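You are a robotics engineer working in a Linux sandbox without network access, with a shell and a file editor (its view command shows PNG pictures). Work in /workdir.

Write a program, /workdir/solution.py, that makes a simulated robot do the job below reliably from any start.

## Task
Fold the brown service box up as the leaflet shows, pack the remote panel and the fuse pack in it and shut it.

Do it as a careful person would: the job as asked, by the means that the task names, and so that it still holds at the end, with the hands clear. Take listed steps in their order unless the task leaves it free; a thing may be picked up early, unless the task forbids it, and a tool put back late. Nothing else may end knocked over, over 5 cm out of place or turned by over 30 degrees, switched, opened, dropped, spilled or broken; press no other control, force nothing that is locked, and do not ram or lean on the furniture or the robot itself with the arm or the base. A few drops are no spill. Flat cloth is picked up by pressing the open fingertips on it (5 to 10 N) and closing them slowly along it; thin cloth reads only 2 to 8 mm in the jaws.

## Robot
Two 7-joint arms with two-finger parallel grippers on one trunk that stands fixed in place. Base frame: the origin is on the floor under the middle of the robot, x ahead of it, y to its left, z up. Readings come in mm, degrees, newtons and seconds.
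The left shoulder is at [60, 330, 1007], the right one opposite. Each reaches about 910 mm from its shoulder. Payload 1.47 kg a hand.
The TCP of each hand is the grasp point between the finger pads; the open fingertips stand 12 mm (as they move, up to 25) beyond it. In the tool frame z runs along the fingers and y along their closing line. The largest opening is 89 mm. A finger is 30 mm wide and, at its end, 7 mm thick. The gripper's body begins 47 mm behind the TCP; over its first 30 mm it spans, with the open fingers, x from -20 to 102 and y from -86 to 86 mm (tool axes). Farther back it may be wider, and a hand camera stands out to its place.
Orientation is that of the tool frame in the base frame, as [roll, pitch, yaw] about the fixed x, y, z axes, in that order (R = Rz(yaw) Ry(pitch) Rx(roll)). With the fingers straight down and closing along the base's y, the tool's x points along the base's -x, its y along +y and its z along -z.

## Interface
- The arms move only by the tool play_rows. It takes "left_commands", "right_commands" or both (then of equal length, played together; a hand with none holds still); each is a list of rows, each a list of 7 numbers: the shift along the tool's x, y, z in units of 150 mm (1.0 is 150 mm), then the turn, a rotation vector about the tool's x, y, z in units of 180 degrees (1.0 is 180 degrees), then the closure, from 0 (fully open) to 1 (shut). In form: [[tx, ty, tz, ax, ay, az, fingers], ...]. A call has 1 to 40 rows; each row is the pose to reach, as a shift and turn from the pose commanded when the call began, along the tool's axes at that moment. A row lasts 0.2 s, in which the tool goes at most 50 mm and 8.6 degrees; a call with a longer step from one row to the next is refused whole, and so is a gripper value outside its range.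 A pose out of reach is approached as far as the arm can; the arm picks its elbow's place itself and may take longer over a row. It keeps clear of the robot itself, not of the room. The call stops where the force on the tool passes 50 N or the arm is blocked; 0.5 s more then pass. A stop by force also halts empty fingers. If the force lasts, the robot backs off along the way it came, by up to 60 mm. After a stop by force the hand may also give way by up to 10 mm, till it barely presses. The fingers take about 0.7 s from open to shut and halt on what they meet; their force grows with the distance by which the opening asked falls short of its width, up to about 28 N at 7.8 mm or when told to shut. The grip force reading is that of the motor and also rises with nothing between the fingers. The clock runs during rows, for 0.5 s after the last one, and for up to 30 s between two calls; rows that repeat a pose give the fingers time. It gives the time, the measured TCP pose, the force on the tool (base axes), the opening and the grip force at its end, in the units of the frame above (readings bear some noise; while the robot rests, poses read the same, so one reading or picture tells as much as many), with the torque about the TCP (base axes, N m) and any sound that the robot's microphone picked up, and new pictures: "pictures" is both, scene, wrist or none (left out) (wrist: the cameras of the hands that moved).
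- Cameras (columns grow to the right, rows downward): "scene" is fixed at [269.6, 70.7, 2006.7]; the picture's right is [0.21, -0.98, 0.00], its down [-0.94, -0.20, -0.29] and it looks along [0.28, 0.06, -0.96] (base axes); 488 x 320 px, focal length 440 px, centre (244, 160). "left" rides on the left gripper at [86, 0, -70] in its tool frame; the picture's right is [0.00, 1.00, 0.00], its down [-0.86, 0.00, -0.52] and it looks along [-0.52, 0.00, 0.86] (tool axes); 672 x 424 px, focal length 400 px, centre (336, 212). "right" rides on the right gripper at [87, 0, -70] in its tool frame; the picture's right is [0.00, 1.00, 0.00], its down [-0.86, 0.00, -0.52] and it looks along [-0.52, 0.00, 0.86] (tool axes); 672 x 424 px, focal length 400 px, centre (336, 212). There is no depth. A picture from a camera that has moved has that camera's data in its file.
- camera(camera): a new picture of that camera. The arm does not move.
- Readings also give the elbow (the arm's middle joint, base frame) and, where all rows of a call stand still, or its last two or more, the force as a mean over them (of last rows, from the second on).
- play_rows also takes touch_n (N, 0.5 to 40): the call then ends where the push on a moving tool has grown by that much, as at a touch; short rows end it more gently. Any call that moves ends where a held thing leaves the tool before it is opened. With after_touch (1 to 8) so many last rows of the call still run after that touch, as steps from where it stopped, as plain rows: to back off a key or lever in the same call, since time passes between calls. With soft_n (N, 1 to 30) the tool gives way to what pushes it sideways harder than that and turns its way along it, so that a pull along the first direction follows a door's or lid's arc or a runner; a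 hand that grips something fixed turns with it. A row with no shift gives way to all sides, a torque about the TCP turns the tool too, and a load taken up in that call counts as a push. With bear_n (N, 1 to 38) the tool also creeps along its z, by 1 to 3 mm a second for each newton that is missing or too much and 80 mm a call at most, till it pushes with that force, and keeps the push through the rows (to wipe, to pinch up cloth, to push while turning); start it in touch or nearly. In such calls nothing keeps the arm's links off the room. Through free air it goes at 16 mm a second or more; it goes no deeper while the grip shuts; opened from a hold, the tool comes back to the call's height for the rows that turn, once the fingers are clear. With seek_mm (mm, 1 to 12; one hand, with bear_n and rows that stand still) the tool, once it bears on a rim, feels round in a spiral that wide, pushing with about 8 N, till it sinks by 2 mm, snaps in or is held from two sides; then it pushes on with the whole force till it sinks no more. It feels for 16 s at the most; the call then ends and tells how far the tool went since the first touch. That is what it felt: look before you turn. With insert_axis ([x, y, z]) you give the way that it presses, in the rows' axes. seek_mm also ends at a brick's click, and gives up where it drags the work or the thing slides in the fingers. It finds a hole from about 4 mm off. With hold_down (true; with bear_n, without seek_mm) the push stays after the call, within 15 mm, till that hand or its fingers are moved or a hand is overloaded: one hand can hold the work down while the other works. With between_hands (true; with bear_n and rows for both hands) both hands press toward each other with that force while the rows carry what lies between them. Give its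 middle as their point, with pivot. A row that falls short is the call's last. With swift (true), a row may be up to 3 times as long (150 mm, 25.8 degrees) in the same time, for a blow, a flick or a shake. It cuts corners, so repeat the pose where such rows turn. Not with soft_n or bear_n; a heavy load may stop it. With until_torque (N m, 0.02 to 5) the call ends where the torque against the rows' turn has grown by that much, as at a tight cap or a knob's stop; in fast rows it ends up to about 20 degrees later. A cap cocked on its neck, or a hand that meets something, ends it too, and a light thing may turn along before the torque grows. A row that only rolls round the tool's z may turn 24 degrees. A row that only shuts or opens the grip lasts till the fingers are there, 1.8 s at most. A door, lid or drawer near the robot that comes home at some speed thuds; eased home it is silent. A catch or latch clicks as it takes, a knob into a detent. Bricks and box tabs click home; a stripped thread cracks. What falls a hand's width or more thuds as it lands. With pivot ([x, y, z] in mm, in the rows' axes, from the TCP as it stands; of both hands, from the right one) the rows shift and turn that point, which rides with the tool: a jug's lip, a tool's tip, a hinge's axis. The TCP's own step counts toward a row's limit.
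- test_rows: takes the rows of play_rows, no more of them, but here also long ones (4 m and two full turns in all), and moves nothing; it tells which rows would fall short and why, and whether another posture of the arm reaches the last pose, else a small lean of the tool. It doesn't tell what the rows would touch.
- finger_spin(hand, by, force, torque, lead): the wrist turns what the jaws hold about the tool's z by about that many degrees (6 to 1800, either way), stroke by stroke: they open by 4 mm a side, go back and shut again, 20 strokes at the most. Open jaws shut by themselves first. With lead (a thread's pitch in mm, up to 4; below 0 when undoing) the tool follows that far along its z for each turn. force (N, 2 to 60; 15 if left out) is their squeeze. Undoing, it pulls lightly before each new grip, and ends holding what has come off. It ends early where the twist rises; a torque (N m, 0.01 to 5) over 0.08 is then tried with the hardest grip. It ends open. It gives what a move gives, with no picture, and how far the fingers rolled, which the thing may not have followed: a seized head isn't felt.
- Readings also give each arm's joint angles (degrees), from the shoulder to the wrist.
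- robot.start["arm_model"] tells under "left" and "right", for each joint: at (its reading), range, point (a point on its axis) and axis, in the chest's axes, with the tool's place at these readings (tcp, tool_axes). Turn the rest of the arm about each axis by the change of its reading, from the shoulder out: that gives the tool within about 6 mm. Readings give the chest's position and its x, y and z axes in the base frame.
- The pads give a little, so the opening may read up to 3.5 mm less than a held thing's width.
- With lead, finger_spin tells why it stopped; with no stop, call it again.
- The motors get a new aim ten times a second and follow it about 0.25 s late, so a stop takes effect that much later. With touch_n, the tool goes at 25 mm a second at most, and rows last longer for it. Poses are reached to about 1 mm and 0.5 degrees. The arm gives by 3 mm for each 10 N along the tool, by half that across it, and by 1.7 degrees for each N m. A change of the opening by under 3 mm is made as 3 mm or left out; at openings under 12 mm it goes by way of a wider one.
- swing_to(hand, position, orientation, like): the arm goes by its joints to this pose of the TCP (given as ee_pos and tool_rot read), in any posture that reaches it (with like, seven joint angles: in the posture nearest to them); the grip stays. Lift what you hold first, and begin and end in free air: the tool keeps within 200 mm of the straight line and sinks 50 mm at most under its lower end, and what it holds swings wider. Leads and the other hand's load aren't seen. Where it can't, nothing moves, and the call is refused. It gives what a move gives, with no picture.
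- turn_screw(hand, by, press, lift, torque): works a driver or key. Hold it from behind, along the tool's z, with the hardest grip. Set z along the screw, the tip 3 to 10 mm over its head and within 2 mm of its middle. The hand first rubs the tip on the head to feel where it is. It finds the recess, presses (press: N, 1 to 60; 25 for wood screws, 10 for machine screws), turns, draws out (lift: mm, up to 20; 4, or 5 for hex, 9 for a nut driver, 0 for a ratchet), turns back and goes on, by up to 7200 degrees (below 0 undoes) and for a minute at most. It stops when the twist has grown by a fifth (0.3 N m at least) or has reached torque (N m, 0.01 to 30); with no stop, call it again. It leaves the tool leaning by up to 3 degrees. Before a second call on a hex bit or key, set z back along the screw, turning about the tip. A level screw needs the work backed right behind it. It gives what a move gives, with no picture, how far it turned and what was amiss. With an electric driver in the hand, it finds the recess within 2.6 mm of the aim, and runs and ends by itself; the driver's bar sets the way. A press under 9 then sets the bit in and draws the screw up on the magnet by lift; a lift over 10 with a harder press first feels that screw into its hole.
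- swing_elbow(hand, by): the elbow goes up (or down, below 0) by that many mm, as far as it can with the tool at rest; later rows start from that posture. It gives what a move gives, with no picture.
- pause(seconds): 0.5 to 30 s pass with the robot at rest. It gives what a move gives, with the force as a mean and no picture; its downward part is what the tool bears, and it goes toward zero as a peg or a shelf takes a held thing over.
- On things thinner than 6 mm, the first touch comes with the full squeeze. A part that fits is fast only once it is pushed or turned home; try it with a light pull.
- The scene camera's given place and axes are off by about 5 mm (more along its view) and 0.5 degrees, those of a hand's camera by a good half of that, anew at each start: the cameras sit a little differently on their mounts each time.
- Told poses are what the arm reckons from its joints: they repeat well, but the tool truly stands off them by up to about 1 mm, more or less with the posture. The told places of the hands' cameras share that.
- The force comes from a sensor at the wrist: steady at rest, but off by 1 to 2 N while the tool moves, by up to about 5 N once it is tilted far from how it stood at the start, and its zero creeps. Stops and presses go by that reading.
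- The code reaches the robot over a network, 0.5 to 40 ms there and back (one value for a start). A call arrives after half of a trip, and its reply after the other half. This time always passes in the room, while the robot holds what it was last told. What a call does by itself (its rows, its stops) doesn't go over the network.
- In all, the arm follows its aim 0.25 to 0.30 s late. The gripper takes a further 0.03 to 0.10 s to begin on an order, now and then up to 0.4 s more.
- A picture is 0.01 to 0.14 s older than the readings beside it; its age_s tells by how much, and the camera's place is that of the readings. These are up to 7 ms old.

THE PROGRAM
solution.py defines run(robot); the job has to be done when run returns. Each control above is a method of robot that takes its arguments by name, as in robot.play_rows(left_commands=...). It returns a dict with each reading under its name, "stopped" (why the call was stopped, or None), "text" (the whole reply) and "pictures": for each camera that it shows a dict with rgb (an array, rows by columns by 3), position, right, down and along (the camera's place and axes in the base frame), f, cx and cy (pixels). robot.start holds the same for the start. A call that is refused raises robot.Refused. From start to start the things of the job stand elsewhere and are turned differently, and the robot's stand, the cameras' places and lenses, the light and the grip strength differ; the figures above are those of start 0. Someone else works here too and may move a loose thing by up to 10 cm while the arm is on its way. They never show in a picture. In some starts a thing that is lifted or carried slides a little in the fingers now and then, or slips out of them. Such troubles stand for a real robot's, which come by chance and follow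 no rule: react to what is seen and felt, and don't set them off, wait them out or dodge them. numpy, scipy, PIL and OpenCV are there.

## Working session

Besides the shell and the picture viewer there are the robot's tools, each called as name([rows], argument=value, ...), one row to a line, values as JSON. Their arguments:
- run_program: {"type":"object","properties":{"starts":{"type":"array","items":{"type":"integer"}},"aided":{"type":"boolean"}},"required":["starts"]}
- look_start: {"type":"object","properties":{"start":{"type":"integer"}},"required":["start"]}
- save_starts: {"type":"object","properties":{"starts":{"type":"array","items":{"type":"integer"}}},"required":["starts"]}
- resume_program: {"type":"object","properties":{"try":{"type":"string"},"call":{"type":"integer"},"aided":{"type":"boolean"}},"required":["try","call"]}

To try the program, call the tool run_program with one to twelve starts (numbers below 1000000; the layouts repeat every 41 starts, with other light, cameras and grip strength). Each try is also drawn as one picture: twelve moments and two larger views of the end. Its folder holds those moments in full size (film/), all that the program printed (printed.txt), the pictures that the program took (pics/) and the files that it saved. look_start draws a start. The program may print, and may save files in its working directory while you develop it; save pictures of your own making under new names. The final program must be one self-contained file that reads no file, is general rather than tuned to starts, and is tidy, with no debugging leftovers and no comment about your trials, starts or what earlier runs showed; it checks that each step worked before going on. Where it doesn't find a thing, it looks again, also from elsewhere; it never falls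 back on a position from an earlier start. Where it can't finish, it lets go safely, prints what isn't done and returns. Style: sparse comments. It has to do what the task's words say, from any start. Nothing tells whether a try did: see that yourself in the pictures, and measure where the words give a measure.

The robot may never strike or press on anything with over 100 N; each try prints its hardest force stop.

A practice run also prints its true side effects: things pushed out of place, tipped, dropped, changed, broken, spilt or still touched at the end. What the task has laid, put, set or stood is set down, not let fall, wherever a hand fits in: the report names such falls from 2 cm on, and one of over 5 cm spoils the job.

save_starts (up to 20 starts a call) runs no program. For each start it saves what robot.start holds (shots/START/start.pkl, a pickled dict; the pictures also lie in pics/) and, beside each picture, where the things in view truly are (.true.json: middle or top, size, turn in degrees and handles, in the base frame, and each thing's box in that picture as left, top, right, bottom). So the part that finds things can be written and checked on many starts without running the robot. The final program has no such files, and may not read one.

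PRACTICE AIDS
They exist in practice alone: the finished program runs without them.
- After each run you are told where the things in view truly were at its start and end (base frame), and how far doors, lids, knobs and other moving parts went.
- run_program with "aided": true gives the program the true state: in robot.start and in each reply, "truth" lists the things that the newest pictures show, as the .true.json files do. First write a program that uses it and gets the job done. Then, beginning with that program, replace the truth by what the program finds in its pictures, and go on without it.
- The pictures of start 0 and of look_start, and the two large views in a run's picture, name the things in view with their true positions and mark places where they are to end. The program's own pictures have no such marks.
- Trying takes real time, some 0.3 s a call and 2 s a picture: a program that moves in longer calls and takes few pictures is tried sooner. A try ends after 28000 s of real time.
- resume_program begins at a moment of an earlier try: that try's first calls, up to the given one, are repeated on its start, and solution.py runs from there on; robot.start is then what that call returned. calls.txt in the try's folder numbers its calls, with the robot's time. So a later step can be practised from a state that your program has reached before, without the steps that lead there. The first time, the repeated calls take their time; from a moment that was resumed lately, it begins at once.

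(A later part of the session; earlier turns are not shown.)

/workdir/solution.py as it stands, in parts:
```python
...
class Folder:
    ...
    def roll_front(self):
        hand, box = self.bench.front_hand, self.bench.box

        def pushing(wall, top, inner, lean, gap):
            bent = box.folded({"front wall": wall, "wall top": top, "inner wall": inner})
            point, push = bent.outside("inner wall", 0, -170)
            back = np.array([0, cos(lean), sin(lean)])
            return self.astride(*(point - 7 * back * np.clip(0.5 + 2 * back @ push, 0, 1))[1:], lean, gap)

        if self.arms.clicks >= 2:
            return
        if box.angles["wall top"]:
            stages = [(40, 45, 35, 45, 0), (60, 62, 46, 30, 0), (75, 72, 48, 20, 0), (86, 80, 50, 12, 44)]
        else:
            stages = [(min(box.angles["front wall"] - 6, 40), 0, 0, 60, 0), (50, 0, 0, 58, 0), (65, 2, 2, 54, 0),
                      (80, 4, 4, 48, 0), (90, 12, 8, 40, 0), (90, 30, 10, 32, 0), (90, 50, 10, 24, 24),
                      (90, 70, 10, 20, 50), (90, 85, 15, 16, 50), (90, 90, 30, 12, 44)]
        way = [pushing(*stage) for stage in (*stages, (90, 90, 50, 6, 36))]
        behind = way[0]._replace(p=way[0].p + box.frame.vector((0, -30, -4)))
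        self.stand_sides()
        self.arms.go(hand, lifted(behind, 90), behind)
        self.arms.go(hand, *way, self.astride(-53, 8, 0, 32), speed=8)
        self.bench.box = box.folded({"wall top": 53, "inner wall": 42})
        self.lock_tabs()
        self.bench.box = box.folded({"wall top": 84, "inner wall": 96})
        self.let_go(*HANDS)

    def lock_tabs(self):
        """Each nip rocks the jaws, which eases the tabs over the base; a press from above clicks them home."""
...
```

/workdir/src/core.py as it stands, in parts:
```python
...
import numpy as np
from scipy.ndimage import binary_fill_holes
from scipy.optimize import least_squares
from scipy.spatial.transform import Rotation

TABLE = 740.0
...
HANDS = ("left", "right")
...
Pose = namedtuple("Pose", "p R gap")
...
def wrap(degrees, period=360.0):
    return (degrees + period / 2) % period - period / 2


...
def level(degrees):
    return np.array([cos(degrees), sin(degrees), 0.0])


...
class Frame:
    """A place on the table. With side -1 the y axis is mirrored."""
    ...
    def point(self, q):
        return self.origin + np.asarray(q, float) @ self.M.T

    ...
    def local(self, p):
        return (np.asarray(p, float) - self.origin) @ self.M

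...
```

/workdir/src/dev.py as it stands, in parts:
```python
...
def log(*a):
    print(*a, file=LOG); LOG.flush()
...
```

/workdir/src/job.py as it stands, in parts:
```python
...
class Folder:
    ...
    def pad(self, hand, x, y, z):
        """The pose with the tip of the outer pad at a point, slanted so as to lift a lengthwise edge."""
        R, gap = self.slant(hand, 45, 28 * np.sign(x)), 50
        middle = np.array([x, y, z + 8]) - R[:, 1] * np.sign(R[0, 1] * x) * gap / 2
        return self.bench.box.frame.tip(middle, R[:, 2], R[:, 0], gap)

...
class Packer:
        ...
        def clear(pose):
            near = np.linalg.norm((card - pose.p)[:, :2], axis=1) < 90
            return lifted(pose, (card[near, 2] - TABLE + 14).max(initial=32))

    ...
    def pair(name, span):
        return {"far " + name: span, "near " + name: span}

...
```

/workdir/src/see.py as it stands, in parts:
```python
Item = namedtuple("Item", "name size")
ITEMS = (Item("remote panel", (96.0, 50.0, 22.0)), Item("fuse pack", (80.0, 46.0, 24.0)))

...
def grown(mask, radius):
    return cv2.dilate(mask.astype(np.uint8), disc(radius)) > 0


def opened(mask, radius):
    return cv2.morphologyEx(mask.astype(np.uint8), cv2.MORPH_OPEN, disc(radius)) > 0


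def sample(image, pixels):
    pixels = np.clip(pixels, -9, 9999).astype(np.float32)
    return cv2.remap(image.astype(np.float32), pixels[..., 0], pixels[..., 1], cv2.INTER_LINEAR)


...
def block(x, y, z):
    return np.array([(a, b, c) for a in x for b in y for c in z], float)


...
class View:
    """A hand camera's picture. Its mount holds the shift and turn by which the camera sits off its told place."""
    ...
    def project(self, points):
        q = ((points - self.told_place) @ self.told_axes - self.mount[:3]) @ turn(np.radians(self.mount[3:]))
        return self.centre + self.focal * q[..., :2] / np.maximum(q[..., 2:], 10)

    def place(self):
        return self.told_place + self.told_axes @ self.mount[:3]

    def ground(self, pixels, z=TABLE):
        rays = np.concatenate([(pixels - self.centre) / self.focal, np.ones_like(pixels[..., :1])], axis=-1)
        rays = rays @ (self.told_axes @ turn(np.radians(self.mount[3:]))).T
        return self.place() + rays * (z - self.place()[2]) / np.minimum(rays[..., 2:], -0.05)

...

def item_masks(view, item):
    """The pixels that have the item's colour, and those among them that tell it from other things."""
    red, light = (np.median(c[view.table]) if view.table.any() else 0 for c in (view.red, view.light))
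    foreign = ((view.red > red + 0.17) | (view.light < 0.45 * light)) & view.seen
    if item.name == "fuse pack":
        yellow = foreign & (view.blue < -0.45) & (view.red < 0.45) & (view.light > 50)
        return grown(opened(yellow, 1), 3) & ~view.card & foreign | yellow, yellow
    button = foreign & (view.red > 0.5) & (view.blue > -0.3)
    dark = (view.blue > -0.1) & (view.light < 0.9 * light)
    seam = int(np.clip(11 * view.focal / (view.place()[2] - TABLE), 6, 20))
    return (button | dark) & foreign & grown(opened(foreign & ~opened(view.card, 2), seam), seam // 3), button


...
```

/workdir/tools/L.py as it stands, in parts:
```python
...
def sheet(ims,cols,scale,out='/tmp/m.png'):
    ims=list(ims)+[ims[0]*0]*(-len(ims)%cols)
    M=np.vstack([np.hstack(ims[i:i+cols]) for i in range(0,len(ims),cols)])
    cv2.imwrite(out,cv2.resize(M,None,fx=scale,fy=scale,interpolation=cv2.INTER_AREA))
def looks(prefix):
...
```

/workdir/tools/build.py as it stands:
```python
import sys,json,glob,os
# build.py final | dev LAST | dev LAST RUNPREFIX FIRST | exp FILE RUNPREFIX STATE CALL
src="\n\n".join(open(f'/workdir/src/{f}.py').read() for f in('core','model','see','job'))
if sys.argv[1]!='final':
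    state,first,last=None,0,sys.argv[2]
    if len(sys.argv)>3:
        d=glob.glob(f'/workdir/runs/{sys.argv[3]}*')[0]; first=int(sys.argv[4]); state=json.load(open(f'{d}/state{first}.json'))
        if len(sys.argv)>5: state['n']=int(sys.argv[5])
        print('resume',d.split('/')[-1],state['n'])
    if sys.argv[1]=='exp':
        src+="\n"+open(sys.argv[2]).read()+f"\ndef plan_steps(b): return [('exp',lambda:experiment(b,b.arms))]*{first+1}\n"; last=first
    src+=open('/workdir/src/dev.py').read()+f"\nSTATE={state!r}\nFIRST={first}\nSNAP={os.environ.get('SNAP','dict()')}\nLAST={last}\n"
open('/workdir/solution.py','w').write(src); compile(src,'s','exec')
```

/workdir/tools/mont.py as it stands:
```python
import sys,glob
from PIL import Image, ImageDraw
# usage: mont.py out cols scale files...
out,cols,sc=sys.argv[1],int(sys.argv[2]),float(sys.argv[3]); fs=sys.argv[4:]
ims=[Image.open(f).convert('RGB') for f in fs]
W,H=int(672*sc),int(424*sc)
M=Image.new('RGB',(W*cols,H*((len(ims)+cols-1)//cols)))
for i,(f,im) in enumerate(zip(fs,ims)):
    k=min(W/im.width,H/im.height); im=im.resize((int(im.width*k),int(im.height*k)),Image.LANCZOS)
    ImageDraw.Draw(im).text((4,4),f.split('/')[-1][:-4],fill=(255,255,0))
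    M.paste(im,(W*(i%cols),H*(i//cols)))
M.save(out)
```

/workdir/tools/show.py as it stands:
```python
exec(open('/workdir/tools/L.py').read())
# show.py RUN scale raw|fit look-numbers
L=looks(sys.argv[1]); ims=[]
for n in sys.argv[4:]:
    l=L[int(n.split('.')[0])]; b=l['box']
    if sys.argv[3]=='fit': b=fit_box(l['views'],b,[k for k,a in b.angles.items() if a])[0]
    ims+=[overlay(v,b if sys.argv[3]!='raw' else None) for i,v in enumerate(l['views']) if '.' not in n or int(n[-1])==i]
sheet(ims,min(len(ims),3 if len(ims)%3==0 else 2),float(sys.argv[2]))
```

run_program(starts=[36,0], aided=true)

```text
start 36: the program ran to its end; ended at 73 s after 43 calls; force stops 0; side effects: none; picture: runs/032_start36/film.png
truly, at the start (base frame, mm): brown service box middle [452.0, 127.0, 741.0], turned 177.0 degrees; remote panel middle [647.0, -295.0, 751.0], turned -159.0 degrees; brown service box inside top [452.0, 125.0, 743.0], turned 177.0 degrees; fuse pack middle [499.0, -296.0, 752.0], turned -73.0 degrees; brown service box lid flap middle [437.0, -176.0, 741.0], turned to 0.0 degrees (shut 90.0, open 0.0); brown service box front wall middle [457.0, 233.0, 741.0], turned to -0.0 degrees (shut 90.0, open 0.0); brown service box right side middle [346.0, 132.0, 741.0], turned to -0.0 degrees (shut 90.0, open 0.0); brown service box wall top middle [459.0, 261.0, 741.0], turned to -0.0 degrees (shut 90.0, open 0.0); brown service box left side middle [558.0, 122.0, 741.0], turned to -0.0 degrees (shut 90.0, open 0.0); brown service box right front ear middle [351.0, 240.0, 741.0], turned to -0.0 degrees (shut 90.0, open 0.0); brown service box back wall middle [447.0, 21.0, 741.0], turned to -0.0 degrees (shut 90.0, open 0.0); brown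 service box inner wall middle [460.0, 289.0, 741.0], turned to 0.0 degrees (shut 90.0, open 0.0); brown service box left front ear middle [563.0, 229.0, 741.0], turned to -0.0 degrees (shut 90.0, open 0.0); brown service box right back ear middle [341.0, 27.0, 741.0], turned to 0.0 degrees (shut 90.0, open 0.0); brown service box left lid wing middle [537.0, -88.0, 741.0], turned to 0.0 degrees (shut 90.0, open 0.0); brown service box left back ear middle [553.0, 16.0, 741.0], turned to 0.0 degrees (shut 90.0, open 0.0)
truly, at the end (base frame, mm): brown service box middle [452.0, 127.0, 741.0], turned 177.0 degrees; brown service box inside top [452.0, 125.0, 743.0], turned 177.0 degrees; brown service box back wall middle [447.0, 21.0, 741.0], turned to -0.0 degrees (shut 90.0, open 0.0); brown service box inner wall middle [460.0, 289.0, 741.0], turned to 0.0 degrees (shut 90.0, open 0.0); brown service box right back ear middle [341.0, 27.0, 741.0], turned to 0.0 degrees (shut 90.0, open 0.0); brown service box left back ear middle [553.0, 16.0, 741.0], turned to 0.0 degrees (shut 90.0, open 0.0); brown service box right side middle [346.0, 132.0, 741.0], turned to -0.0 degrees (shut 90.0, open 0.0); brown service box left side middle [558.0, 122.0, 741.0], turned to -0.0 degrees (shut 90.0, open 0.0); brown service box lid middle [442.0, -80.0, 741.0], turned to 0.0 degrees (shut 90.0, open 0.0); brown service box wall top middle [459.0, 261.0, 741.0], turned to -0.0 degrees (shut 90.0, open 0.0); brown service box right lid wing middle [346.0, -78.0, 741.0], turned to 0.0 degrees (shut 90.0, open 0.0); brown service box front wall middle [457.0, 233.0, 741.0], turned to -0.0 degrees (shut 90.0, open 0.0); brown service box left lid wing middle [537.0, -88.0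, 741.0], turned to 0.0 degrees (shut 90.0, open 0.0)
truly, parts that move: brown service box lid flap turns from 90 (shut) to 0 (open) degrees: 0 at the start, 0 to 0 on the way, 0 at the end; brown service box front wall turns from 90 (shut) to 0 (open) degrees: -0 at the start, -0 to -0 on the way, -0 at the end; brown service box right side turns from 90 (shut) to 0 (open) degrees: -0 at the start, -0 to -0 on the way, -0 at the end; brown service box wall top turns from 90 (shut) to 0 (open) degrees: -0 at the start, -0 to -0 on the way, -0 at the end; brown service box left side turns from 90 (shut) to 0 (open) degrees: -0 at the start, -0 to -0 on the way, -0 at the end; brown service box right front ear turns from 90 (shut) to 0 (open) degrees: -0 at the start, -0 to -0 on the way, -0 at the end; brown service box back wall turns from 90 (shut) to 0 (open) degrees: -0 at the start, -0 to -0 on the way, -0 at the end; brown service box inner wall turns from 90 (shut) to 0 (open) degrees: 0 at the start, 0 to 0 on the way, 0 at the end
FAILED make room not found on the table: remote panel

start 0: the program ran to its end; ended at 690 s after 239 calls; force stops 0; side effects: none; picture: runs/032_start0/film.png
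truly, at the start (base frame, mm): brown service box middle [672.0, 291.0, 741.0], turned -3.0 degrees; remote panel middle [628.0, -204.0, 751.0], turned -92.0 degrees; brown service box inside top [672.0, 293.0, 743.0], turned -3.0 degrees; fuse pack middle [709.0, -59.0, 752.0], turned 168.0 degrees
truly, at the end (base frame, mm): brown service box middle [501.0, -25.0, 741.0], turned -2.0 degrees; remote panel middle [626.0, -369.0, 751.0], turned -94.0 degrees; brown service box inside top [501.0, -23.0, 743.0], turned -2.0 degrees; fuse pack middle [700.0, -470.0, 752.0], turned 78.0 degrees; brown service box inner wall middle [497.0, -117.0, 800.0], turned to 35.0 degrees (shut 90.0, open 0.0); brown service box wall top middle [496.0, -137.0, 782.0], turned to 57.1 degrees (shut 90.0, open 0.0); brown service box left front ear middle [435.0, -104.0, 775.0], turned to 83.5 degrees (shut 90.0, open 0.0); brown service box right front ear middle [561.0, -109.0, 775.0], turned to 82.7 degrees (shut 90.0, open 0.0); brown service box front wall middle [497.0, -122.0, 760.0], turned to 49.6 degrees (shut 90.0, open 0.0); brown service box lid flap middle [513.0, 279.0, 742.0], turned to -0.0 degrees (shut 90.0, open 0.0); brown service box lid middle [509.0, 182.0, 742.0], turned to 0.0 degrees (shut 90.0, open 0.0); brown service box left lid wing middle [413.0, 189.0, 742.0], turned to 0.0 degrees (shut 90.0, open 0.0); brown service box right lid wing middle [605.0, 182.0, 742.0], turned to 0.0 degrees (shut 90.0, open 0.0); brown service box left side middle [411.0, -21.0, 765.0], turned to 69.6 degrees (shut 90.0, open 0.0); brown service box right side middle [591.0, -28.0, 765.0], turned to 69.0 degrees (shut 90.0, open 0.0); brown service box left back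 ear middle [439.0, 62.0, 774.0], turned to 78.0 degrees (shut 90.0, open 0.0)
truly, parts that move: brown service box left side turns from 90 (shut) to 0 (open) degrees: -0 at the start, -0 to 134.9 on the way, 69.6 at the end; brown service box left back ear turns from 90 (shut) to 0 (open) degrees: 0 at the start, -1.4 to 160.2 on the way, 78 at the end; brown service box left front ear turns from 90 (shut) to 0 (open) degrees: -0 at the start, -1.4 to 160.6 on the way, 83.5 at the end; brown service box left lid wing turns from 90 (shut) to 0 (open) degrees: 0 at the start, 0 to 0 on the way, 0 at the end; brown service box lid turns from 90 (shut) to 0 (open) degrees: 0 at the start, 0 to 0.1 on the way, 0 at the end; brown service box lid flap turns from 90 (shut) to 0 (open) degrees: 0 at the start, 0 to 0 on the way, -0 at the end; brown service box back wall turns from 90 (shut) to 0 (open) degrees: -0 at the start, -0.5 to 0.7 on the way, 0 at the end; brown service box inner wall turns from 90 (shut) to 0 (open) degrees: 0 at the start, 0 to 61.8 on the way, 35 at the end
FAILED roll the front wall over the ears the tabs did not click into their slots
```

```bash
cd /workdir && cat tools/last && cat > tools/lg <<'E'
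#!/bin/bash
# lg RUN [from step [to step]]: short log
d=$(ls -d /workdir/runs/$1* | head -1)
awk -v a=${2:-0} -v b=${3:-99} '/^== /{s=$2} s>=a&&s<=b' $d/log.txt | sed -E 's/ q\([^)]*\)//g; s/stopped in row ([0-9]+) \((left|right) hand\): the force on the tool changed.*/TOUCH@\1/' | grep -vE "^[0-9]+ (views|straighten|rest|let_go|hold_at|shove|survey)( [lr]\([^)]*\) g[0-9]+( F\([^)]*\))?)+ *$" | cut -c1-170
E
tools/lg 032_start0 2 | head -90
```

```text
#!/bin/bash
ls -d /workdir/runs/* | sort | tail -${1:-1} | head -1
== 2 measure the left camera (call 36)
  LOOK 43 True q=1.00 at 673.7 294.8 -2.8 err 1.7 3.8 0.2 edge 466/-1.3 
== 3 bring the box to the table's edge (call 44)
  LOOK 46 True q=1.00 at 673.4 292.0 -3.1 err 1.4 1.0 -0.1 edge 466/-1.3 
  LOOK 52 True q=1.00 at 661.9 74.7 -3.1 err 0.9 0.7 -0.1 edge 464/-2.0 
  LOOK 60 True q=1.00 at 602.2 97.6 -25.4 err 1.2 1.6 -0.4 edge 464/-2.0 
  LOOK 66 True q=0.99 at 544.8 -18.0 -25.8 err 0.8 1.0 0.2 edge 465/-2.0 
  LOOK 72 True q=0.99 at 514.3 -28.6 -6.3 err 0.3 0.4 -0.3 edge 464/-2.2 
  LOOK 78 True q=1.00 at 535.5 -27.9 1.5 err -0.5 0.1 -0.5 edge 464/-2.0 
80 shove l(153 57 1) g76 TOUCH@4
  LOOK 84 True q=0.99 at 502.5 -26.4 -1.9 err -0.5 0.6 0.1 edge 464/-2.1 
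== 4 measure the right camera (call 85)
  LOOK 91 True q=0.99 at 497.2 -19.7 -1.7 err -5.8 7.3 0.3 edge 464/-2.1 
== 5 raise the far side (call 92)
93 far_side l(-112 39 -1) g0 r(126 -39 27) g50 tilt=11 
94 far_side r(100 -38 27) g50 
95 far_side l(-113 39 80) g0 tilt=9 
96 hold_at l(20 23 16) g0 F(-4 1 8) Fs=11 tilt=4 
97 hold_at l(21 23 12) g0 F(-2 -0 18) Fs=22 tilt=0 
98 turn_in r(33 -39 54) g50 F(1 -0 2) Fs=133 
99 turn_in r(71 -98 117) g50 Fs=69 
  LOOK 103 True q=0.99 at 500.0 -27.1 -2.4 err 0.0 -0.1 -0.4  Fs=68/69
== 6 raise the near side (call 104)
107 turn_in r(-106 -38 2) g50 
108 turn_in r(-36 -37 50) g51 F(-6 -0 2) Ns=135 
109 turn_in r(-72 -98 119) g50 Ns=69 
  LOOK 113 True q=0.99 at 500.4 -27.0 -2.4 err -0.6 0.0 -0.4  Fs=68/69 Ns=66/69
== 7 fold the front ears in (call 114)
117 ears r(158 -116 32) g60 
118 ears r(75 -50 32) g20 Ffe=159 Fs=88 
119 ears r(84 -90 100) g58 Ffe=83 Fs=65 
120 ears r(-159 -117 31) g58 
121 ears r(-76 -51 32) g18 Ns=88 Nfe=161 
122 ears r(-85 -91 100) g61 Ns=66 Nfe=84 
  LOOK 125 True q=0.99 at 500.1 -27.3 -2.5 err 0.1 0.7 -0.5  Fs=65/65 Ffe=80/83 Ns=63/66 Nfe=69/84
== 8 fold the back ears in (call 126)
129 ears l(159 116 32) g60 
130 ears l(76 49 33) g18 Fs=86 Fbe=162 
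131 ears l(85 90 100) g58 Fs=65 Fbe=84 
132 ears l(-158 116 33) g58 
133 ears l(-75 49 33) g18 Ns=89 Nbe=160 
134 ears l(-83 90 101) g61 Ns=66 Nbe=84 
  LOOK 137 True q=0.99 at 499.3 -27.0 -2.1 err -0.7 -0.0 -0.1  Fs=64/65 Ffe=79/83 Fbe=77/84 Ns=64/66 Nfe=68/83 Nbe=78/84
== 9 raise the front wall (call 138)
141 raise_front r(-67 -179 -17) g0 fw=3 
142 raise_front r(-21 -91 79) g0 Nfe=88 iw=5 wt=6 fw=86 Ffe=88 
143 raise_front r(-67 -202 78) g0 Nfe=84 iw=1 wt=1 fw=42 Ffe=83 
  LOOK 146 True q=0.99 at 499.7 -26.5 -2.1 err -0.3 0.5 -0.1  fw=41/42 Fs=64/65 Ffe=76/83 Fbe=79/84 Ns=64/66 Nfe=70/84 Nbe=81/84
== 10 roll the front wall over the ears (call 147)
148 stand_sides l(9 84 75) g89 
149 stand_sides l(1 82 49) g90 F(-0 -0 4) Ns=80 Fs=79 
150 stand_sides l(-1 84 39) g91 F(-0 -1 5) Ns=89 fw=40 Ffe=85 Fs=89 
151 roll_front r(-1 -189 40) g0 Ns=92 Nfe=88 Ffe=88 Fs=92 
152 roll_front r(2 -68 18) g40 F(-6 -4 19) G22 iw=60 wt=98 fw=89 
153 lock_tabs r(2 -68 19) g40 F(-5 2 17) G21 
154 lock_tabs r(2 -68 19) g40 F(-5 2 18) G21 
155 lock_tabs r(2 -68 19) g40 F(-4 2 17) G21 
156 lock_tabs r(2 -68 19) g40 F(-4 2 18) G21 iw=61 
157 lock_tabs r(2 -68 19) g40 F(-4 2 16) G21 
158 lock_tabs r(2 -68 19) g40 F(-4 2 17) G21 
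159 lock_tabs r(2 -68 19) g40 F(-5 2 17) G20 
160 lock_tabs r(2 -68 19) g40 F(-2 3 15) G21 
161 lock_tabs r(-0 -71 53) g35 iw=35 wt=76 fw=84 stopped in row 7 (right hand): the held thing left the tool; the commanded pose is now the measured one
162 lock_tabs r(-1 -71 120) g35 wt=57 fw=50 
163 withdraw l(-4 86 188) g89 Ns=70 Nbe=81 Nfe=84 Ffe=83 Fs=69 Fbe=80 
164 withdraw r(0 -72 280) g35 
  LOOK 167 True q=0.95 at 498.7 -26.8 -2.9 err -0.3 1.2 0.1  fw=50/50 Fs=67/69 Ffe=70/83 Fbe=76/80 Ns=67/70 Nfe=67/84 Nbe=79/81
169 stand_sides l(11 83 76) g89 
170 stand_sides l(1 83 49) g90 F(-0 -0 4) Ns=82 Fs=81 
171 stand_sides l(-1 83 39) g91 F(0 -1 5) Ns=91 Nfe=88 fw=49 Ffe=88 Fs=92 
172 roll_front r(0 -140 60) g0 
173 roll_front r(2 -70 12) g37 F(0 -3 4) iw=45 wt=73 fw=56 
174 lock_tabs r(1 -71 12) g30 F(-0 1 4) G14 wt=75 fw=49 
175 lock_tabs r(1 -75 14) g33 F(-2 -2 4) stopped in row 2 (right hand): the held thing left the tool; the commanded pose is now the measured one
176 lock_tabs r(2 -71 12) g30 F(-1 0 8) G14 
177 lock_tabs r(2 -74 13) g34 F(-2 -2 4) stopped in row 2 (right hand): the held thing left the tool; the commanded pose is now the measured one
178 lock_tabs r(2 -70 12) g30 F(-1 0 8) G12 
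179 lock_tabs r(2 -71 12) g30 F(-1 1 8) G14 
180 lock_tabs r(2 -70 12) g30 F(0 1 7) G14 
181 lock_tabs r(2 -70 12) g30 F(-1 0 8) G14 
182 lock_tabs r(2 -74 13) g34 F(-2 -3 4) stopped in row 2 (right hand): the held thing left the tool; the commanded pose is now the measured one
183 lock_tabs r(2 -70 12) g30 F(1 3 6) G12 
184 lock_tabs r(2 -75 12) g34 F(-2 -3 4) stopped in row 2 (right hand): the held thing left the tool; the commanded pose is now the measured one
185 lock_tabs r(2 -70 12) g30 F(-1 1 8) G12 
186 lock_tabs r(1 -71 118) g36 iw=35 wt=57 
187 withdraw l(-4 85 189) g89 Ns=70 Nfe=84 Ffe=83 Fs=69 
188 withdraw r(0 -71 278) g36 
  LOOK 191 True q=0.89 at 499.3 -25.6 -2.6 err -0.7 1.4 -0.6  fw=49/49 Fs=67/69 Ffe=72/83 Fbe=75/80 Ns=67/70 Nfe=67/84 Nbe=77/80
193 stand_sides l(10 83 76) g89 
194 stand_sides l(0 83 50) g90 F(-0 -1 4) Ns=82 Fs=80 
```

```bash
cd /workdir && SNAP='dict(roll_front=(1,"right"))' python3 tools/build.py dev 10 032_start0 10 && python3 - <<'E'
s=open('/workdir/solution.py').read()
s=s.replace("        self.lock_tabs()\n","        raise RuntimeError('stop')\n")
open('/workdir/solution.py','w').write(s)
exec(open('/workdir/tools/L.py').read())
L=looks('032_start36'); print(list(L))
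E
tools/lg 032_start36
```

```text
resume 032_start0 147
[5, 9, 11, 13, 21, 23, 25, 33, 35, 37, 39, 41, 43]
== 0 find the box (call 0)
== 1 make room (call 6)
14 pick r(85 421 34) g68 
15 pick r(85 420 9) g68 
16 pick r(85 420 17) g45 G19 
17 carry r(106 532 35) g45 G19 
18 carry r(106 532 5) g45 G19 TOUCH@3
19 carry r(106 531 137) g55 
26 pick r(233 404 35) g72 
27 pick r(234 404 9) g72 
28 pick r(234 405 17) g50 G19 
29 carry r(124 652 34) g50 G20 
30 carry r(122 652 5) g50 G20 TOUCH@3
31 carry r(122 651 138) g59 
Traceback (most recent call last):
  File "solution.py", line 1460, in run
    step()
    ~~~~^^
  File "solution.py", line 1292, in make_room
    views = self.scan(*ITEMS)
  File "solution.py", line 1216, in scan
    raise Failed("not found on the table: " + ", ".join(item.name for item in items if not places[item]))
<run_path>.Failed: not found on the table: remote panel
```

resume_program(try="032_start0", call=147, aided=true)

```text
start 0: the program ran to its end; ended at 369 s after 31 calls; force stops 0; side effects: service box inner is still touched; service box left back ear is still touched; service box right back ear is still touched; picture: runs/033_start0/film.png
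truly, at the start (base frame, mm): brown service box middle [672.0, 291.0, 741.0], turned -3.0 degrees; remote panel middle [628.0, -204.0, 751.0], turned -92.0 degrees; brown service box inside top [672.0, 293.0, 743.0], turned -3.0 degrees; fuse pack middle [709.0, -59.0, 752.0], turned 168.0 degrees
truly, at the end (base frame, mm): brown service box middle [500.0, -27.0, 742.0], turned -2.0 degrees; remote panel middle [626.0, -369.0, 751.0], turned -94.0 degrees; brown service box inside top [500.0, -26.0, 743.0], turned -2.0 degrees; fuse pack middle [700.0, -470.0, 752.0], turned 78.0 degrees; brown service box inner wall middle [498.0, -91.0, 769.0], turned to 56.6 degrees (shut 90.0, open 0.0); brown service box front wall middle [498.0, -109.0, 766.0], turned to 89.5 degrees (shut 90.0, open 0.0); brown service box wall top middle [498.0, -106.0, 790.0], turned to 96.0 degrees (shut 90.0, open 0.0); brown service box left front ear middle [446.0, -104.0, 765.0], turned to 89.6 degrees (shut 90.0, open 0.0); brown service box back wall middle [504.0, 79.0, 741.0], turned to 0.1 degrees (shut 90.0, open 0.0); brown service box right front ear middle [549.0, -107.0, 765.0], turned to 89.6 degrees (shut 90.0, open 0.0); brown service box left back ear middle [450.0, 56.0, 765.0], turned to 83.5 degrees (shut 90.0, open 0.0); brown service box right back ear middle [556.0, 52.0, 765.0], turned to 84.3 degrees (shut 90.0, open 0.0); brown service box left side middle [420.0, -25.0, 766.0], turned to 91.6 degrees (shut 90.0, open 0.0); brown service box right side middle [581.0, -30.0, 766.0], turned to 91.6 degrees (shut 90.0, open 0.0); brown service box lid middle [507.0, 180.0, 742.0], turned to 0.0 degrees (shut 90.0, open 0.0); brown service box left lid wing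 middle [411.0, 186.0, 742.0], turned to 0.0 degrees (shut 90.0, open 0.0)
truly, parts that move: brown service box left side turns from 90 (shut) to 0 (open) degrees: -0 at the start, -0 to 134.9 on the way, 91.6 at the end; brown service box left back ear turns from 90 (shut) to 0 (open) degrees: 0 at the start, -1.4 to 160.2 on the way, 83.5 at the end; brown service box left front ear turns from 90 (shut) to 0 (open) degrees: -0 at the start, -1.4 to 160.6 on the way, 89.6 at the end; brown service box left lid wing turns from 90 (shut) to 0 (open) degrees: 0 at the start, 0 to 0 on the way, 0 at the end; brown service box lid turns from 90 (shut) to 0 (open) degrees: 0 at the start, 0 to 0.1 on the way, 0 at the end; brown service box lid flap turns from 90 (shut) to 0 (open) degrees: 0 at the start, 0 to 0 on the way, -0 at the end; brown service box back wall turns from 90 (shut) to 0 (open) degrees: -0 at the start, -0.5 to 1.7 on the way, 0.1 at the end; brown service box inner wall turns from 90 (shut) to 0 (open) degrees: 0 at the start, 0 to 56.6 on the way, 56.6 at the end
FAILED roll the front wall over the ears stop
```

```bash
cd /workdir && tools/lg 033 && ls runs/033_start0/*.jpg | xargs -n1 basename | tr '\n' ' '; f=$(ls runs/033_start0/*.jpg | tail -4); python3 tools/mont.py /tmp/m.png 2 0.75 $f
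```

```text
== 10 roll the front wall over the ears (call 147)
148 stand_sides l(10 83 76) g89 Nfe=84 Ffe=83 fw=42 Ns=66 Fs=65 Nbe=84 Fbe=84 
149 stand_sides l(0 82 50) g90 F(-0 -0 4) Ns=80 Fs=78 
150 stand_sides l(-1 83 40) g91 F(-0 -1 5) Ffe=85 fw=40 Ns=89 Fs=89 
151 roll_front r(-0 -189 131) g0 Nfe=88 Ns=92 Fs=92 Nbe=82 
153 roll_front r(-1 -189 41) g0 Ffe=88 
155 roll_front r(-0 -158 46) g0 
157 roll_front r(-1 -143 63) g0 fw=50 
159 roll_front r(-1 -122 77) g0 iw=2 wt=2 fw=64 
161 roll_front r(-1 -98 85) g0 iw=4 wt=4 fw=78 
163 roll_front r(-1 -76 86) g0 iw=6 wt=8 fw=90 bw=2 tilt=2 
165 roll_front r(-0 -65 79) g0 F(-3 -4 1) iw=12 wt=25 Nfe=90 Ffe=90 
167 roll_front r(-0 -63 67) g24 F(-2 -1 4) wt=42 bw=0 tilt=0 
169 roll_front r(1 -66 53) g51 F(-0 -1 3) wt=62 
171 roll_front r(1 -65 42) g52 F(1 0 5) iw=28 wt=69 
173 roll_front r(0 -65 33) g45 F(-0 1 6) iw=49 wt=71 
175 roll_front r(-1 -69 25) g36 F(-0 0 3) iw=55 wt=83 
177 roll_front r(-1 -69 6) g31 F(-0 3 -0) iw=57 wt=96 
Traceback (most recent call last):
  File "solution.py", line 1460, in run
    step()
    ~~~~^^
  File "solution.py", line 987, in fold
    action()
    ~~~~~~^^
  File "solution.py", line 1091, in roll_front
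    raise RuntimeError('stop')
RuntimeError: stop

s151r.jpg s153r.jpg s155r.jpg s157r.jpg s159r.jpg s161r.jpg s163r.jpg s165r.jpg s167r.jpg s169r.jpg s171r.jpg s173r.jpg s175r.jpg s177r.jpg 
```

View /tmp/m.png

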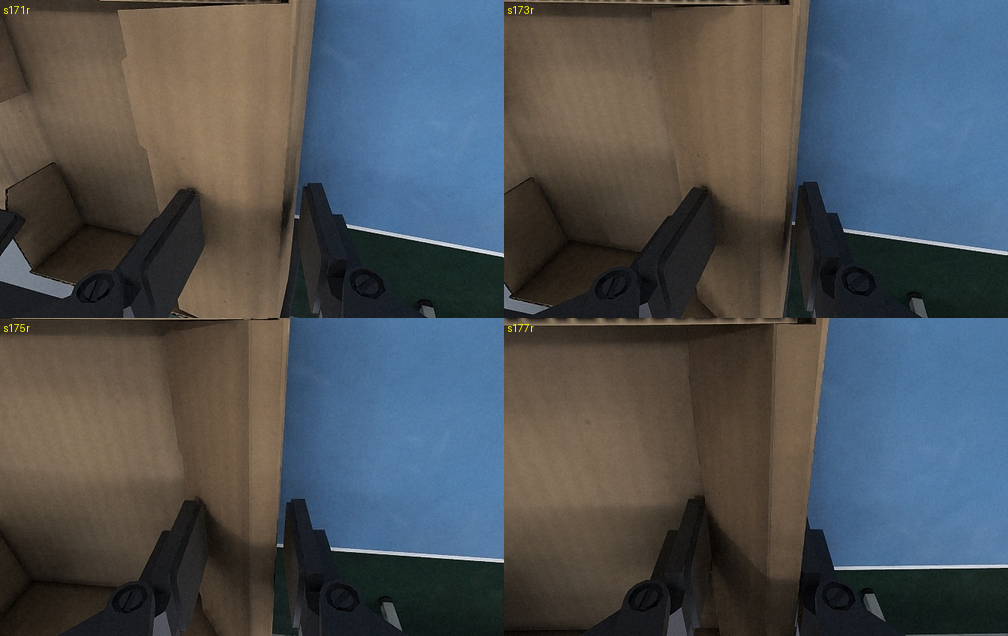

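```bash
cd /workdir && python3 tools/show.py 032_start36 0.75 raw 33 35
```

```text
(no output)
```

View /tmp/m.png

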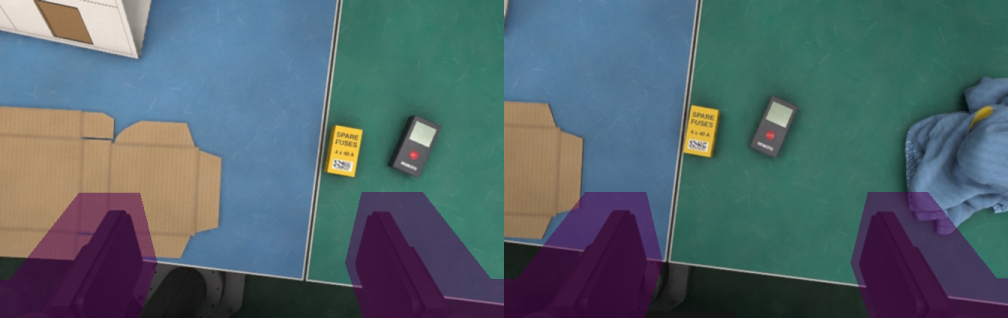

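```bash
cd /workdir && python3 - <<'E'
exec(open('/workdir/tools/L.py').read())
L=looks('032_start36'); ims=[]
for n,(cx,cy) in ((33,(553,194)),(35,(362,168))):
    v=L[n]['views'][0]; m,k=item_masks(v,ITEMS[0]); red,light=np.median(v.red[v.table]),np.median(v.light[v.table]); print(red,light, v.rgb[cy+60,cx],v.rgb[cy+10,cx+14],v.rgb[cy-20,cx+6],v.rgb[150,200],v.red[cy+60,cx])
    foreign = ((v.red > red + 0.17) | (v.light < 0.45 * light)) & v.seen
    for a in (v.rgb[:,:,::-1],np.dstack([m,k,m])*255,np.dstack([foreign,v.card,v.table])*255): ims.append(a[cy-70:cy+70,cx-70:cx+70].astype('u1'))
sheet(ims,6,1.2)
E
```

```text
-0.3566994 150.82127 [ 61.1 124.8 108.7] [93.8 94.  97.2] [201.4 213.1 192.6] [ 98.8 141.1 175.5] -0.6674651
-0.58275324 112.51006 [ 54.9 110.6  96.1] [64.9 74.1 75. ] [166.2 178.3 155.4] [ 81.5 117.4 148.5] -0.6497171
```

View /tmp/m.png

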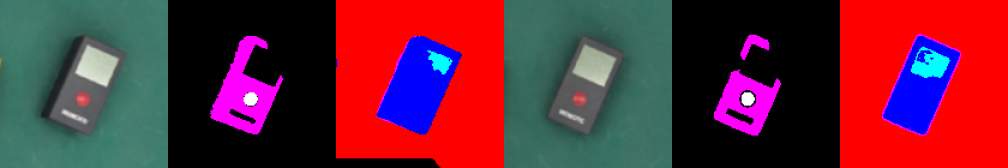

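```bash
cd /workdir && ls shots/0 shots/0/pics 2>/dev/null; ls pics | head -5; ls tools; python3 - <<'E'
import json,glob
f=glob.glob('/workdir/shots/0/**/*right*.true.json',recursive=True); print(f)
if f: print([ (t['name'],t.get('centre'),t.get('yaw'),t.get('size')) for t in json.load(open(f[0])) if 'box' not in t['name']] if isinstance(json.load(open(f[0])),list) else str(json.load(open(f[0])))[:600])
E
```

```text
shots/0:
pics
start.pkl

shots/0/pics:
000_left.json
000_left.png
000_left.true.json
000_right.json
000_right.png
000_right.true.json
000_scene.json
000_scene.png
000_scene.true.json
L.py
build.py
dry.py
last
lg
lib0.py
mont.py
plan.py
rect.py
show.py
snaps
['/workdir/shots/0/pics/000_right.true.json']
{'time_s': 0.0, 'things': [{'name': 'brown service box', 'centre': [672.0, 291.0, 741.0], 'size': [163.0, 163.0, 3.0], 'yaw': -3.0, 'tilt': 0, 'foot_top_z': [740.0, 743.0]}, {'name': 'remote panel', 'centre': [628.0, -204.0, 751.0], 'size': [50.0, 96.0, 22.0], 'yaw': -92.0, 'tilt': 0, 'foot_top_z': [740.0, 762.0], 'box': [565, 221, 639, 290]}, {'name': 'brown service box inside', 'top': [672.0, 293.0, 743.0], 'size': [136.0, 126.0], 'yaw': -3.0}, {'name': 'fuse pack', 'centre': [709.0, -59.0, 752.0], 'size': [46.0, 80.0, 24.0], 'yaw': 168.0, 'tilt': 0, 'foot_top_z': [740.0, 764.0], 'box': [644
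```

```bash
cd /workdir && cat >> tools/L.py <<'E'
def startviews(n):
    st=pickle.load(open(f'/workdir/shots/{n}/start.pkl','rb'))
    P={h:Pose(np.array(st[h+'_ee_pos']),Rotation.from_euler('xyz',st[h+'_tool_rot'],degrees=True).as_matrix(),89.) for h in HANDS}
    T={t['name']:t for c in ('scene','left','right') for t in json.load(open(f'/workdir/shots/{n}/pics/000_{c}.true.json'))['things']}
    return [View(h,st['pictures'][h],P,np.zeros(6)) for h in HANDS],T
E
python3 - <<'E'
exec(open('/workdir/tools/L.py').read())
ims={0:[],1:[]}
for n in range(43):
    vs,T=startviews(n)
    for k,it in enumerate(ITEMS):
        t=T.get(it.name)
        if not t: continue
        f=Frame(t['centre'],t['yaw']+90)
        x,y=np.meshgrid(np.arange(60,-60,-1.),np.arange(40,-40,-1.),indexing='ij')
        for v in vs:
            px=v.project(f.point(np.dstack([x,y,x*0+it.size[2]])))
            if sample(v.seen,px).mean()>.93:
                im=sample(v.rgb,px)[:,:,::-1].astype('u1').copy(); cv2.putText(im,str(n),(0,10),0,.4,(0,0,255)); ims[k].append(im)
                if k: print(n,np.round([np.median(sample(c,px)[30:90,25:55]) for c in (v.red,v.blue,v.light)],2).tolist(),end='; ')
print(len(ims[0]),len(ims[1]))
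sheet(ims[0][:24]+ims[1][:12],12,1.1)
E
```

```text
2 [0.0, -0.9100000262260437, 241.1300048828125]; 3 [0.009999999776482582, -0.8199999928474426, 248.63999938964844]; 4 [0.07999999821186066, -0.8199999928474426, 218.5399932861328]; 5 [0.019999999552965164, -1.0299999713897705, 235.7100067138672]; 6 [0.1599999964237213, -1.0199999809265137, 217.2100067138672]; 6 [0.1599999964237213, -0.800000011920929, 214.14999389648438]; 7 [0.15000000596046448, -0.8799999952316284, 211.35000610351562]; 9 [0.009999999776482582, -0.6000000238418579, 222.3000030517578]; 12 [0.10000000149011612, -0.9200000166893005, 231.52000427246094]; 15 [0.20999999344348907, -1.1200000047683716, 213.85000610351562]; 17 [0.019999999552965164, -0.8299999833106995, 243.27000427246094]; 19 [0.009999999776482582, -0.6800000071525574, 245.47999572753906]; 20 [0.17000000178813934, -1.2799999713897705, 241.57000732421875]; 23 [0.12999999523162842, -0.8700000047683716, 225.67999267578125]; 25 [0.18000000715255737, -1.2100000381469727, 201.57000732421875]; 27 [0.03999999910593033, -0.6899999976158142, 235.17999267578125]; 31 [0.10000000149011612, -1.0499999523162842, 228.05999755859375]; 33 [0.09000000357627869, -0.9599999785423279, 243.11000061035156]; 35 [0.14000000059604645, -0.8899999856948853, 191.86000061035156]; 36 [0.18000000715255737, -0.8899999856948853, 220.57000732421875]; 38 [0.20999999344348907, -1.2699999809265137, 229.1699981689453]; 39 [0.18000000715255737, -0.8500000238418579, 191.35000610351562]; 40 [0.23000000417232513, -1.2100000381469727, 217.52999877929688]; 41 [0.05000000074505806, -1.0099999904632568, 233.47999572753906]; 22 24
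```

View /tmp/m.png

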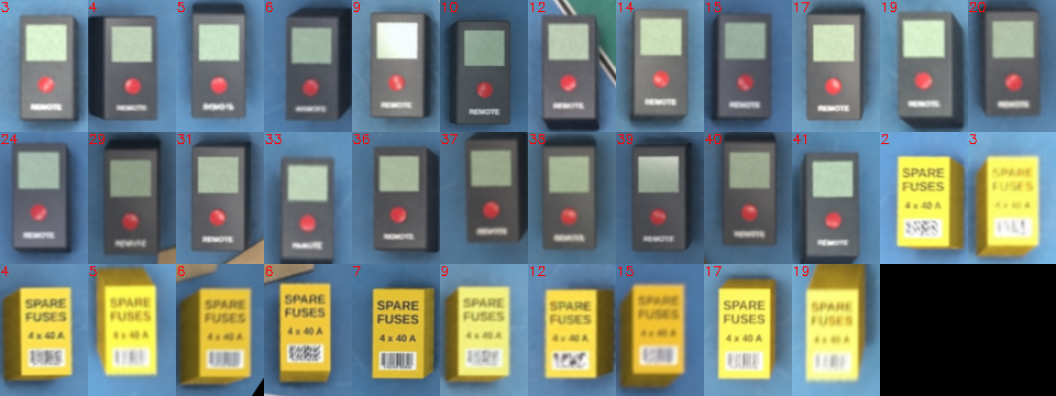

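```bash
cd /workdir && python3 - <<'E'
p='src/see.py'; s=open(p).read()
s=s[:s.index('def item_masks')]+'''def match_face(view, item, blob):
    """Fits the remote's face, a pale screen and a red button on a dark ground, round a red blob."""
    x, y = np.meshgrid(np.arange(-29, 45, 1.5), np.arange(-21.75, 22, 1.5))
    face = np.dstack([x, y, np.full(x.shape, item.size[2])])
    inside = np.minimum(16.3 - np.abs(x - 23), 17.7 - np.abs(y)), 8 - np.hypot(x + 14.5, y)
    pattern = np.column_stack([np.clip(depth / 3 + 0.5, 0, 1).ravel() for depth in inside])
    pattern -= pattern.mean(axis=0)
    solver = np.linalg.pinv(pattern)

    def errors(values):
        colours = sample(view.rgb, view.project(Frame(values, values[2]).point(face))).reshape(-1, 3)
        colours -= colours.mean(axis=0)
        shades = solver @ colours
        shades[0] = np.maximum(shades[0], 0)
        return (colours - pattern @ shades).ravel() / (np.linalg.norm(colours) + 1e-6)

    button = view.ground(blob, TABLE + item.size[2]).mean(axis=0)
    guess = min((np.r_[(button + 14.5 * level(yaw))[:2], yaw] for yaw in range(0, 360, 10)),
                key=lambda values: np.linalg.norm(errors(values)))
    values = refine(errors, guess)
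    return values, np.linalg.norm(errors(values)) / 0.62


def match_block(view, item, blob):
    """Fits the outline of a block of the item's size to a blob."""
    length, width, height = item.size
    corners = block((-length / 2, length / 2), (-width / 2, width / 2), (0, height))
    directions = np.array([level(a)[:2] for a in range(0, 360, 10)]).T
    extent = (blob @ directions).max(axis=0)
    centre, _, yaw = cv2.minAreaRect(view.ground(blob, TABLE + height / 2)[:, :2].astype(np.float32))
    scale = np.linalg.norm(np.r_[centre, TABLE] - view.place()) / view.focal

    def errors(values):
        gaps = (view.project(Frame(values, values[2]).point(corners)) @ directions).max(axis=0) - extent
        return 2 * np.arcsinh(gaps * scale / 2)

    values = min((refine(errors, np.r_[centre, yaw + extra]) for extra in (0, 90)),
                 key=lambda values: np.linalg.norm(errors(values)))
    return values, np.abs(errors(values)).mean() / 2.6


def refine(errors, values):
    for _ in range(10):
        slopes = np.column_stack([errors(values + step) - errors(values - step) for step in np.eye(len(values)) / 2])
        values = values - np.clip(np.linalg.lstsq(slopes, errors(values), rcond=None)[0], -5, 5)
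    return values


def find_item(views, item, edge):
    """The item's frame, x along its length, from the view that shows it best."""
    found = []
    for view in views:
        if item is REMOTE:
            mask, match = (view.red > 0.5) & (view.blue > -0.35), match_face
        else:
            mask, match = (view.blue < -0.45 - np.maximum(view.red, 0)) & (np.abs(view.red - 0.15) < 0.35), match_block
        mask = opened(mask & (view.light > 45) & view.seen, 1)
        _, labels = cv2.connectedComponents(grown(mask, 2).astype(np.uint8))
        hidden = grown(np.pad(~view.seen[1:-1, 1:-1], 1, constant_values=True), 2)
        for label in np.flatnonzero(np.bincount(labels[mask]) > 30):
            blob = mask & (labels == label)
            if not (blob & hidden).any():
                values, misfit = match(view, item, np.argwhere(blob)[:, ::-1].astype(float))
                frame = Frame(values, values[2])
                if misfit < 1 and edge.local(frame.origin)[0] > -40:
                    found.append(((misfit + 0.3) * np.linalg.norm(frame.origin - view.place()), frame))
    return min(found, key=lambda pair: pair[0])[1] if found else None
'''
s=s.replace('ITEMS = (Item("remote panel", (96.0, 50.0, 22.0)), Item("fuse pack", (80.0, 46.0, 24.0)))','ITEMS = REMOTE, FUSES = Item("remote panel", (96.0, 50.0, 22.0)), Item("fuse pack", (80.0, 46.0, 24.0))')
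open(p,'w').write(s)
p='src/core.py'; s=open(p).read()
s=s.replace("from scipy.ndimage import binary_fill_holes\n","").replace("from scipy.optimize import least_squares\n","")
open(p,'w').write(s)
E
cat > tools/items.py <<'E'
exec(open('/workdir/tools/L.py').read())
M=[]
for nm in ('match_face','match_block'):
    def w(f):
        def g(*a):
            r=f(*a); M.append(r); return r
        return g
    globals()[nm]=w(globals()[nm])
def test(tag,v,T):
    out=''
    for it in ITEMS:
        t=T.get(it.name); M.clear(); f=find_item([v],it,Frame((300,0),0))
        vis=t and sample(v.seen,v.project(Frame(t['centre'],t['yaw']+90).point(block((-55,0,55),(-32,0,32),(0,22))))[None]).min()>.5
        oth=[round(m,2) for x,m in M if t and np.linalg.norm(x[:2]-t['centre'][:2])>30 and m<1.25]
        if f and t: out+=f" {it.name[0]}({np.linalg.norm((f.origin-t['centre'])[:2]):.0f},{wrap(f.yaw-t['yaw']-90,180):.0f},{min(m for x,m in M):.2f})"
        elif vis: out+=f" {it.name[0]} MISS {[round(m,2) for x,m in M]}"
        if oth: out+=f" OTHER{oth}"
    if out: print(tag,out,end=' | ')
t0=time.time()
for a in sys.argv[1:]:
    if a=='starts':
        for n in range(43):
            vs,T=startviews(n)
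            for v in vs: test(n,v,T)
    else:
        for n,l in looks(a).items():
            for v in l['views']: test(n,v,l['truth'])
    print('\n')
print(time.time()-t0)
E
python3 tools/items.py starts 032_start36 031
```

```text
0  r(13,-0,0.23) | 2  f(3,0,0.51) | 3  r(2,-0,0.29) f(2,-2,0.72) | 4  r(3,1,0.36) f(4,-1,0.74) | 5  r(2,-0,0.35) f(3,3,0.74) | 6  f(6,-5,0.82) | 6  r(5,-1,0.28) f(5,-0,0.73) | 7  f(3,-1,0.35) | 9  r(1,-1,0.28) f(1,-2,0.71) | 10  r(6,0,0.35) f(6,-1,0.63) | 12  r(4,0,0.28) f(6,-1,0.80) | 14  r(4,-0,0.39) | 15  r(3,-0,0.37) f(4,-3,0.83) | 17  r(3,-0,0.50) f(6,-0,0.36) | 19  r(2,-0,0.30) f(8,-2,0.70) | 20  r(2,1,0.40) f(9,3,0.83) | 23  r(2,1,0.65) f(5,1,0.35) | 24  r(6,-0,0.35) | 25  f(1,0,0.64) | 26  r(8,0,0.31) | 27  f(2,-3,0.81) | 29  r(5,0,0.44) | 31  r(3,-1,0.46) f(6,2,0.66) | 32  r(7,-0,0.25) | 33  r(9,-0,0.24) f(4,4,0.86) | 35  r(5,-0,0.37) f(3,-0,0.55) | 36  r(2,-0,0.27) f(2,-0,0.73) | 37  r(8,1,0.28) | 38  r(3,0,0.36) f(4,-1,0.88) | 39  r(2,0,0.44) f(3,-1,0.65) | 40  r(3,-0,0.41) f(2,-1,0.83) | 41  r(6,1,0.27) f(4,-1,0.75) | 

5  r(2,-0,0.33) f(2,1,0.83) | 9  r(2,-0,0.33) f(2,0,0.84) | 11  r(1,-0,0.38) f(2,3,0.93) | 13  f(2,-1,0.67) | 21  r(2,-0,0.33) f(2,0,0.48) | 23  r(1,-0,0.39) f(1,1,0.41) | 25  r(2,0,0.42) | 33  r(4,-1,0.29) f(2,-1,0.43) | 35  r(2,-1,0.32) f(1,1,0.39) | 39  f(4,-1,0.52) | 41  r(3,-0,0.28) f(2,-1,0.36) | 

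5  r(7,-0,0.35) f(7,-2,0.87) | 9  r(7,0,0.33) f(7,-1,0.81) | 11  f(8,-1,0.92) | 13  f(6,0,0.32) | 21  r(7,0,0.33) f(6,-1,0.63) | 23  f(6,-0,0.61) | 25  r(5,-0,0.47) | 34  r(5,-0,0.36) f(7,-1,0.54) | 36  r(7,0,0.32) f(6,-1,0.63) | 54  r(2,-2,0.38) | 60  r(1,-1,0.35) | 66  r(1,-0,0.36) | 

4.568853855133057
```

```bash
cd /workdir && python3 - <<'E'
exec(open('/workdir/tools/L.py').read())
ims=[];ms=[];acc=[]
V=[(startviews(n)[0][1],startviews(n)[1]) for n in (2,3,4,5,7,9,12,15,17,19,20,23,25,27,31,33,35,36,38,39,40,41)]
for v,T in V:
    t=T['fuse pack']; f=find_item([v],FUSES,Frame((300,0),0)); f=Frame(f.origin,t['yaw']+90)
    x,y=np.meshgrid(np.arange(60,-60,-1.),np.arange(40,-40,-1.),indexing='ij')
    px=v.project(f.point(np.dstack([x,y,x*0+24])))
    m=(v.blue < -0.45 - np.maximum(v.red, 0)) & (np.abs(v.red - 0.15) < 0.35)&(v.light>45)
    im=sample(v.rgb,px)[:,:,::-1].astype('u1').copy(); acc.append(im.astype(float)); cv2.rectangle(im,(17,20),(63,100),(0,0,255)); ims.append(im); ms.append(np.dstack([sample(m,px)*255]*3).astype('u1'))
sheet(ims[1:12]+[np.mean(acc,0).astype('u1')]+ms[1:12],12,1.1)
E
```

```text
(no output)
```

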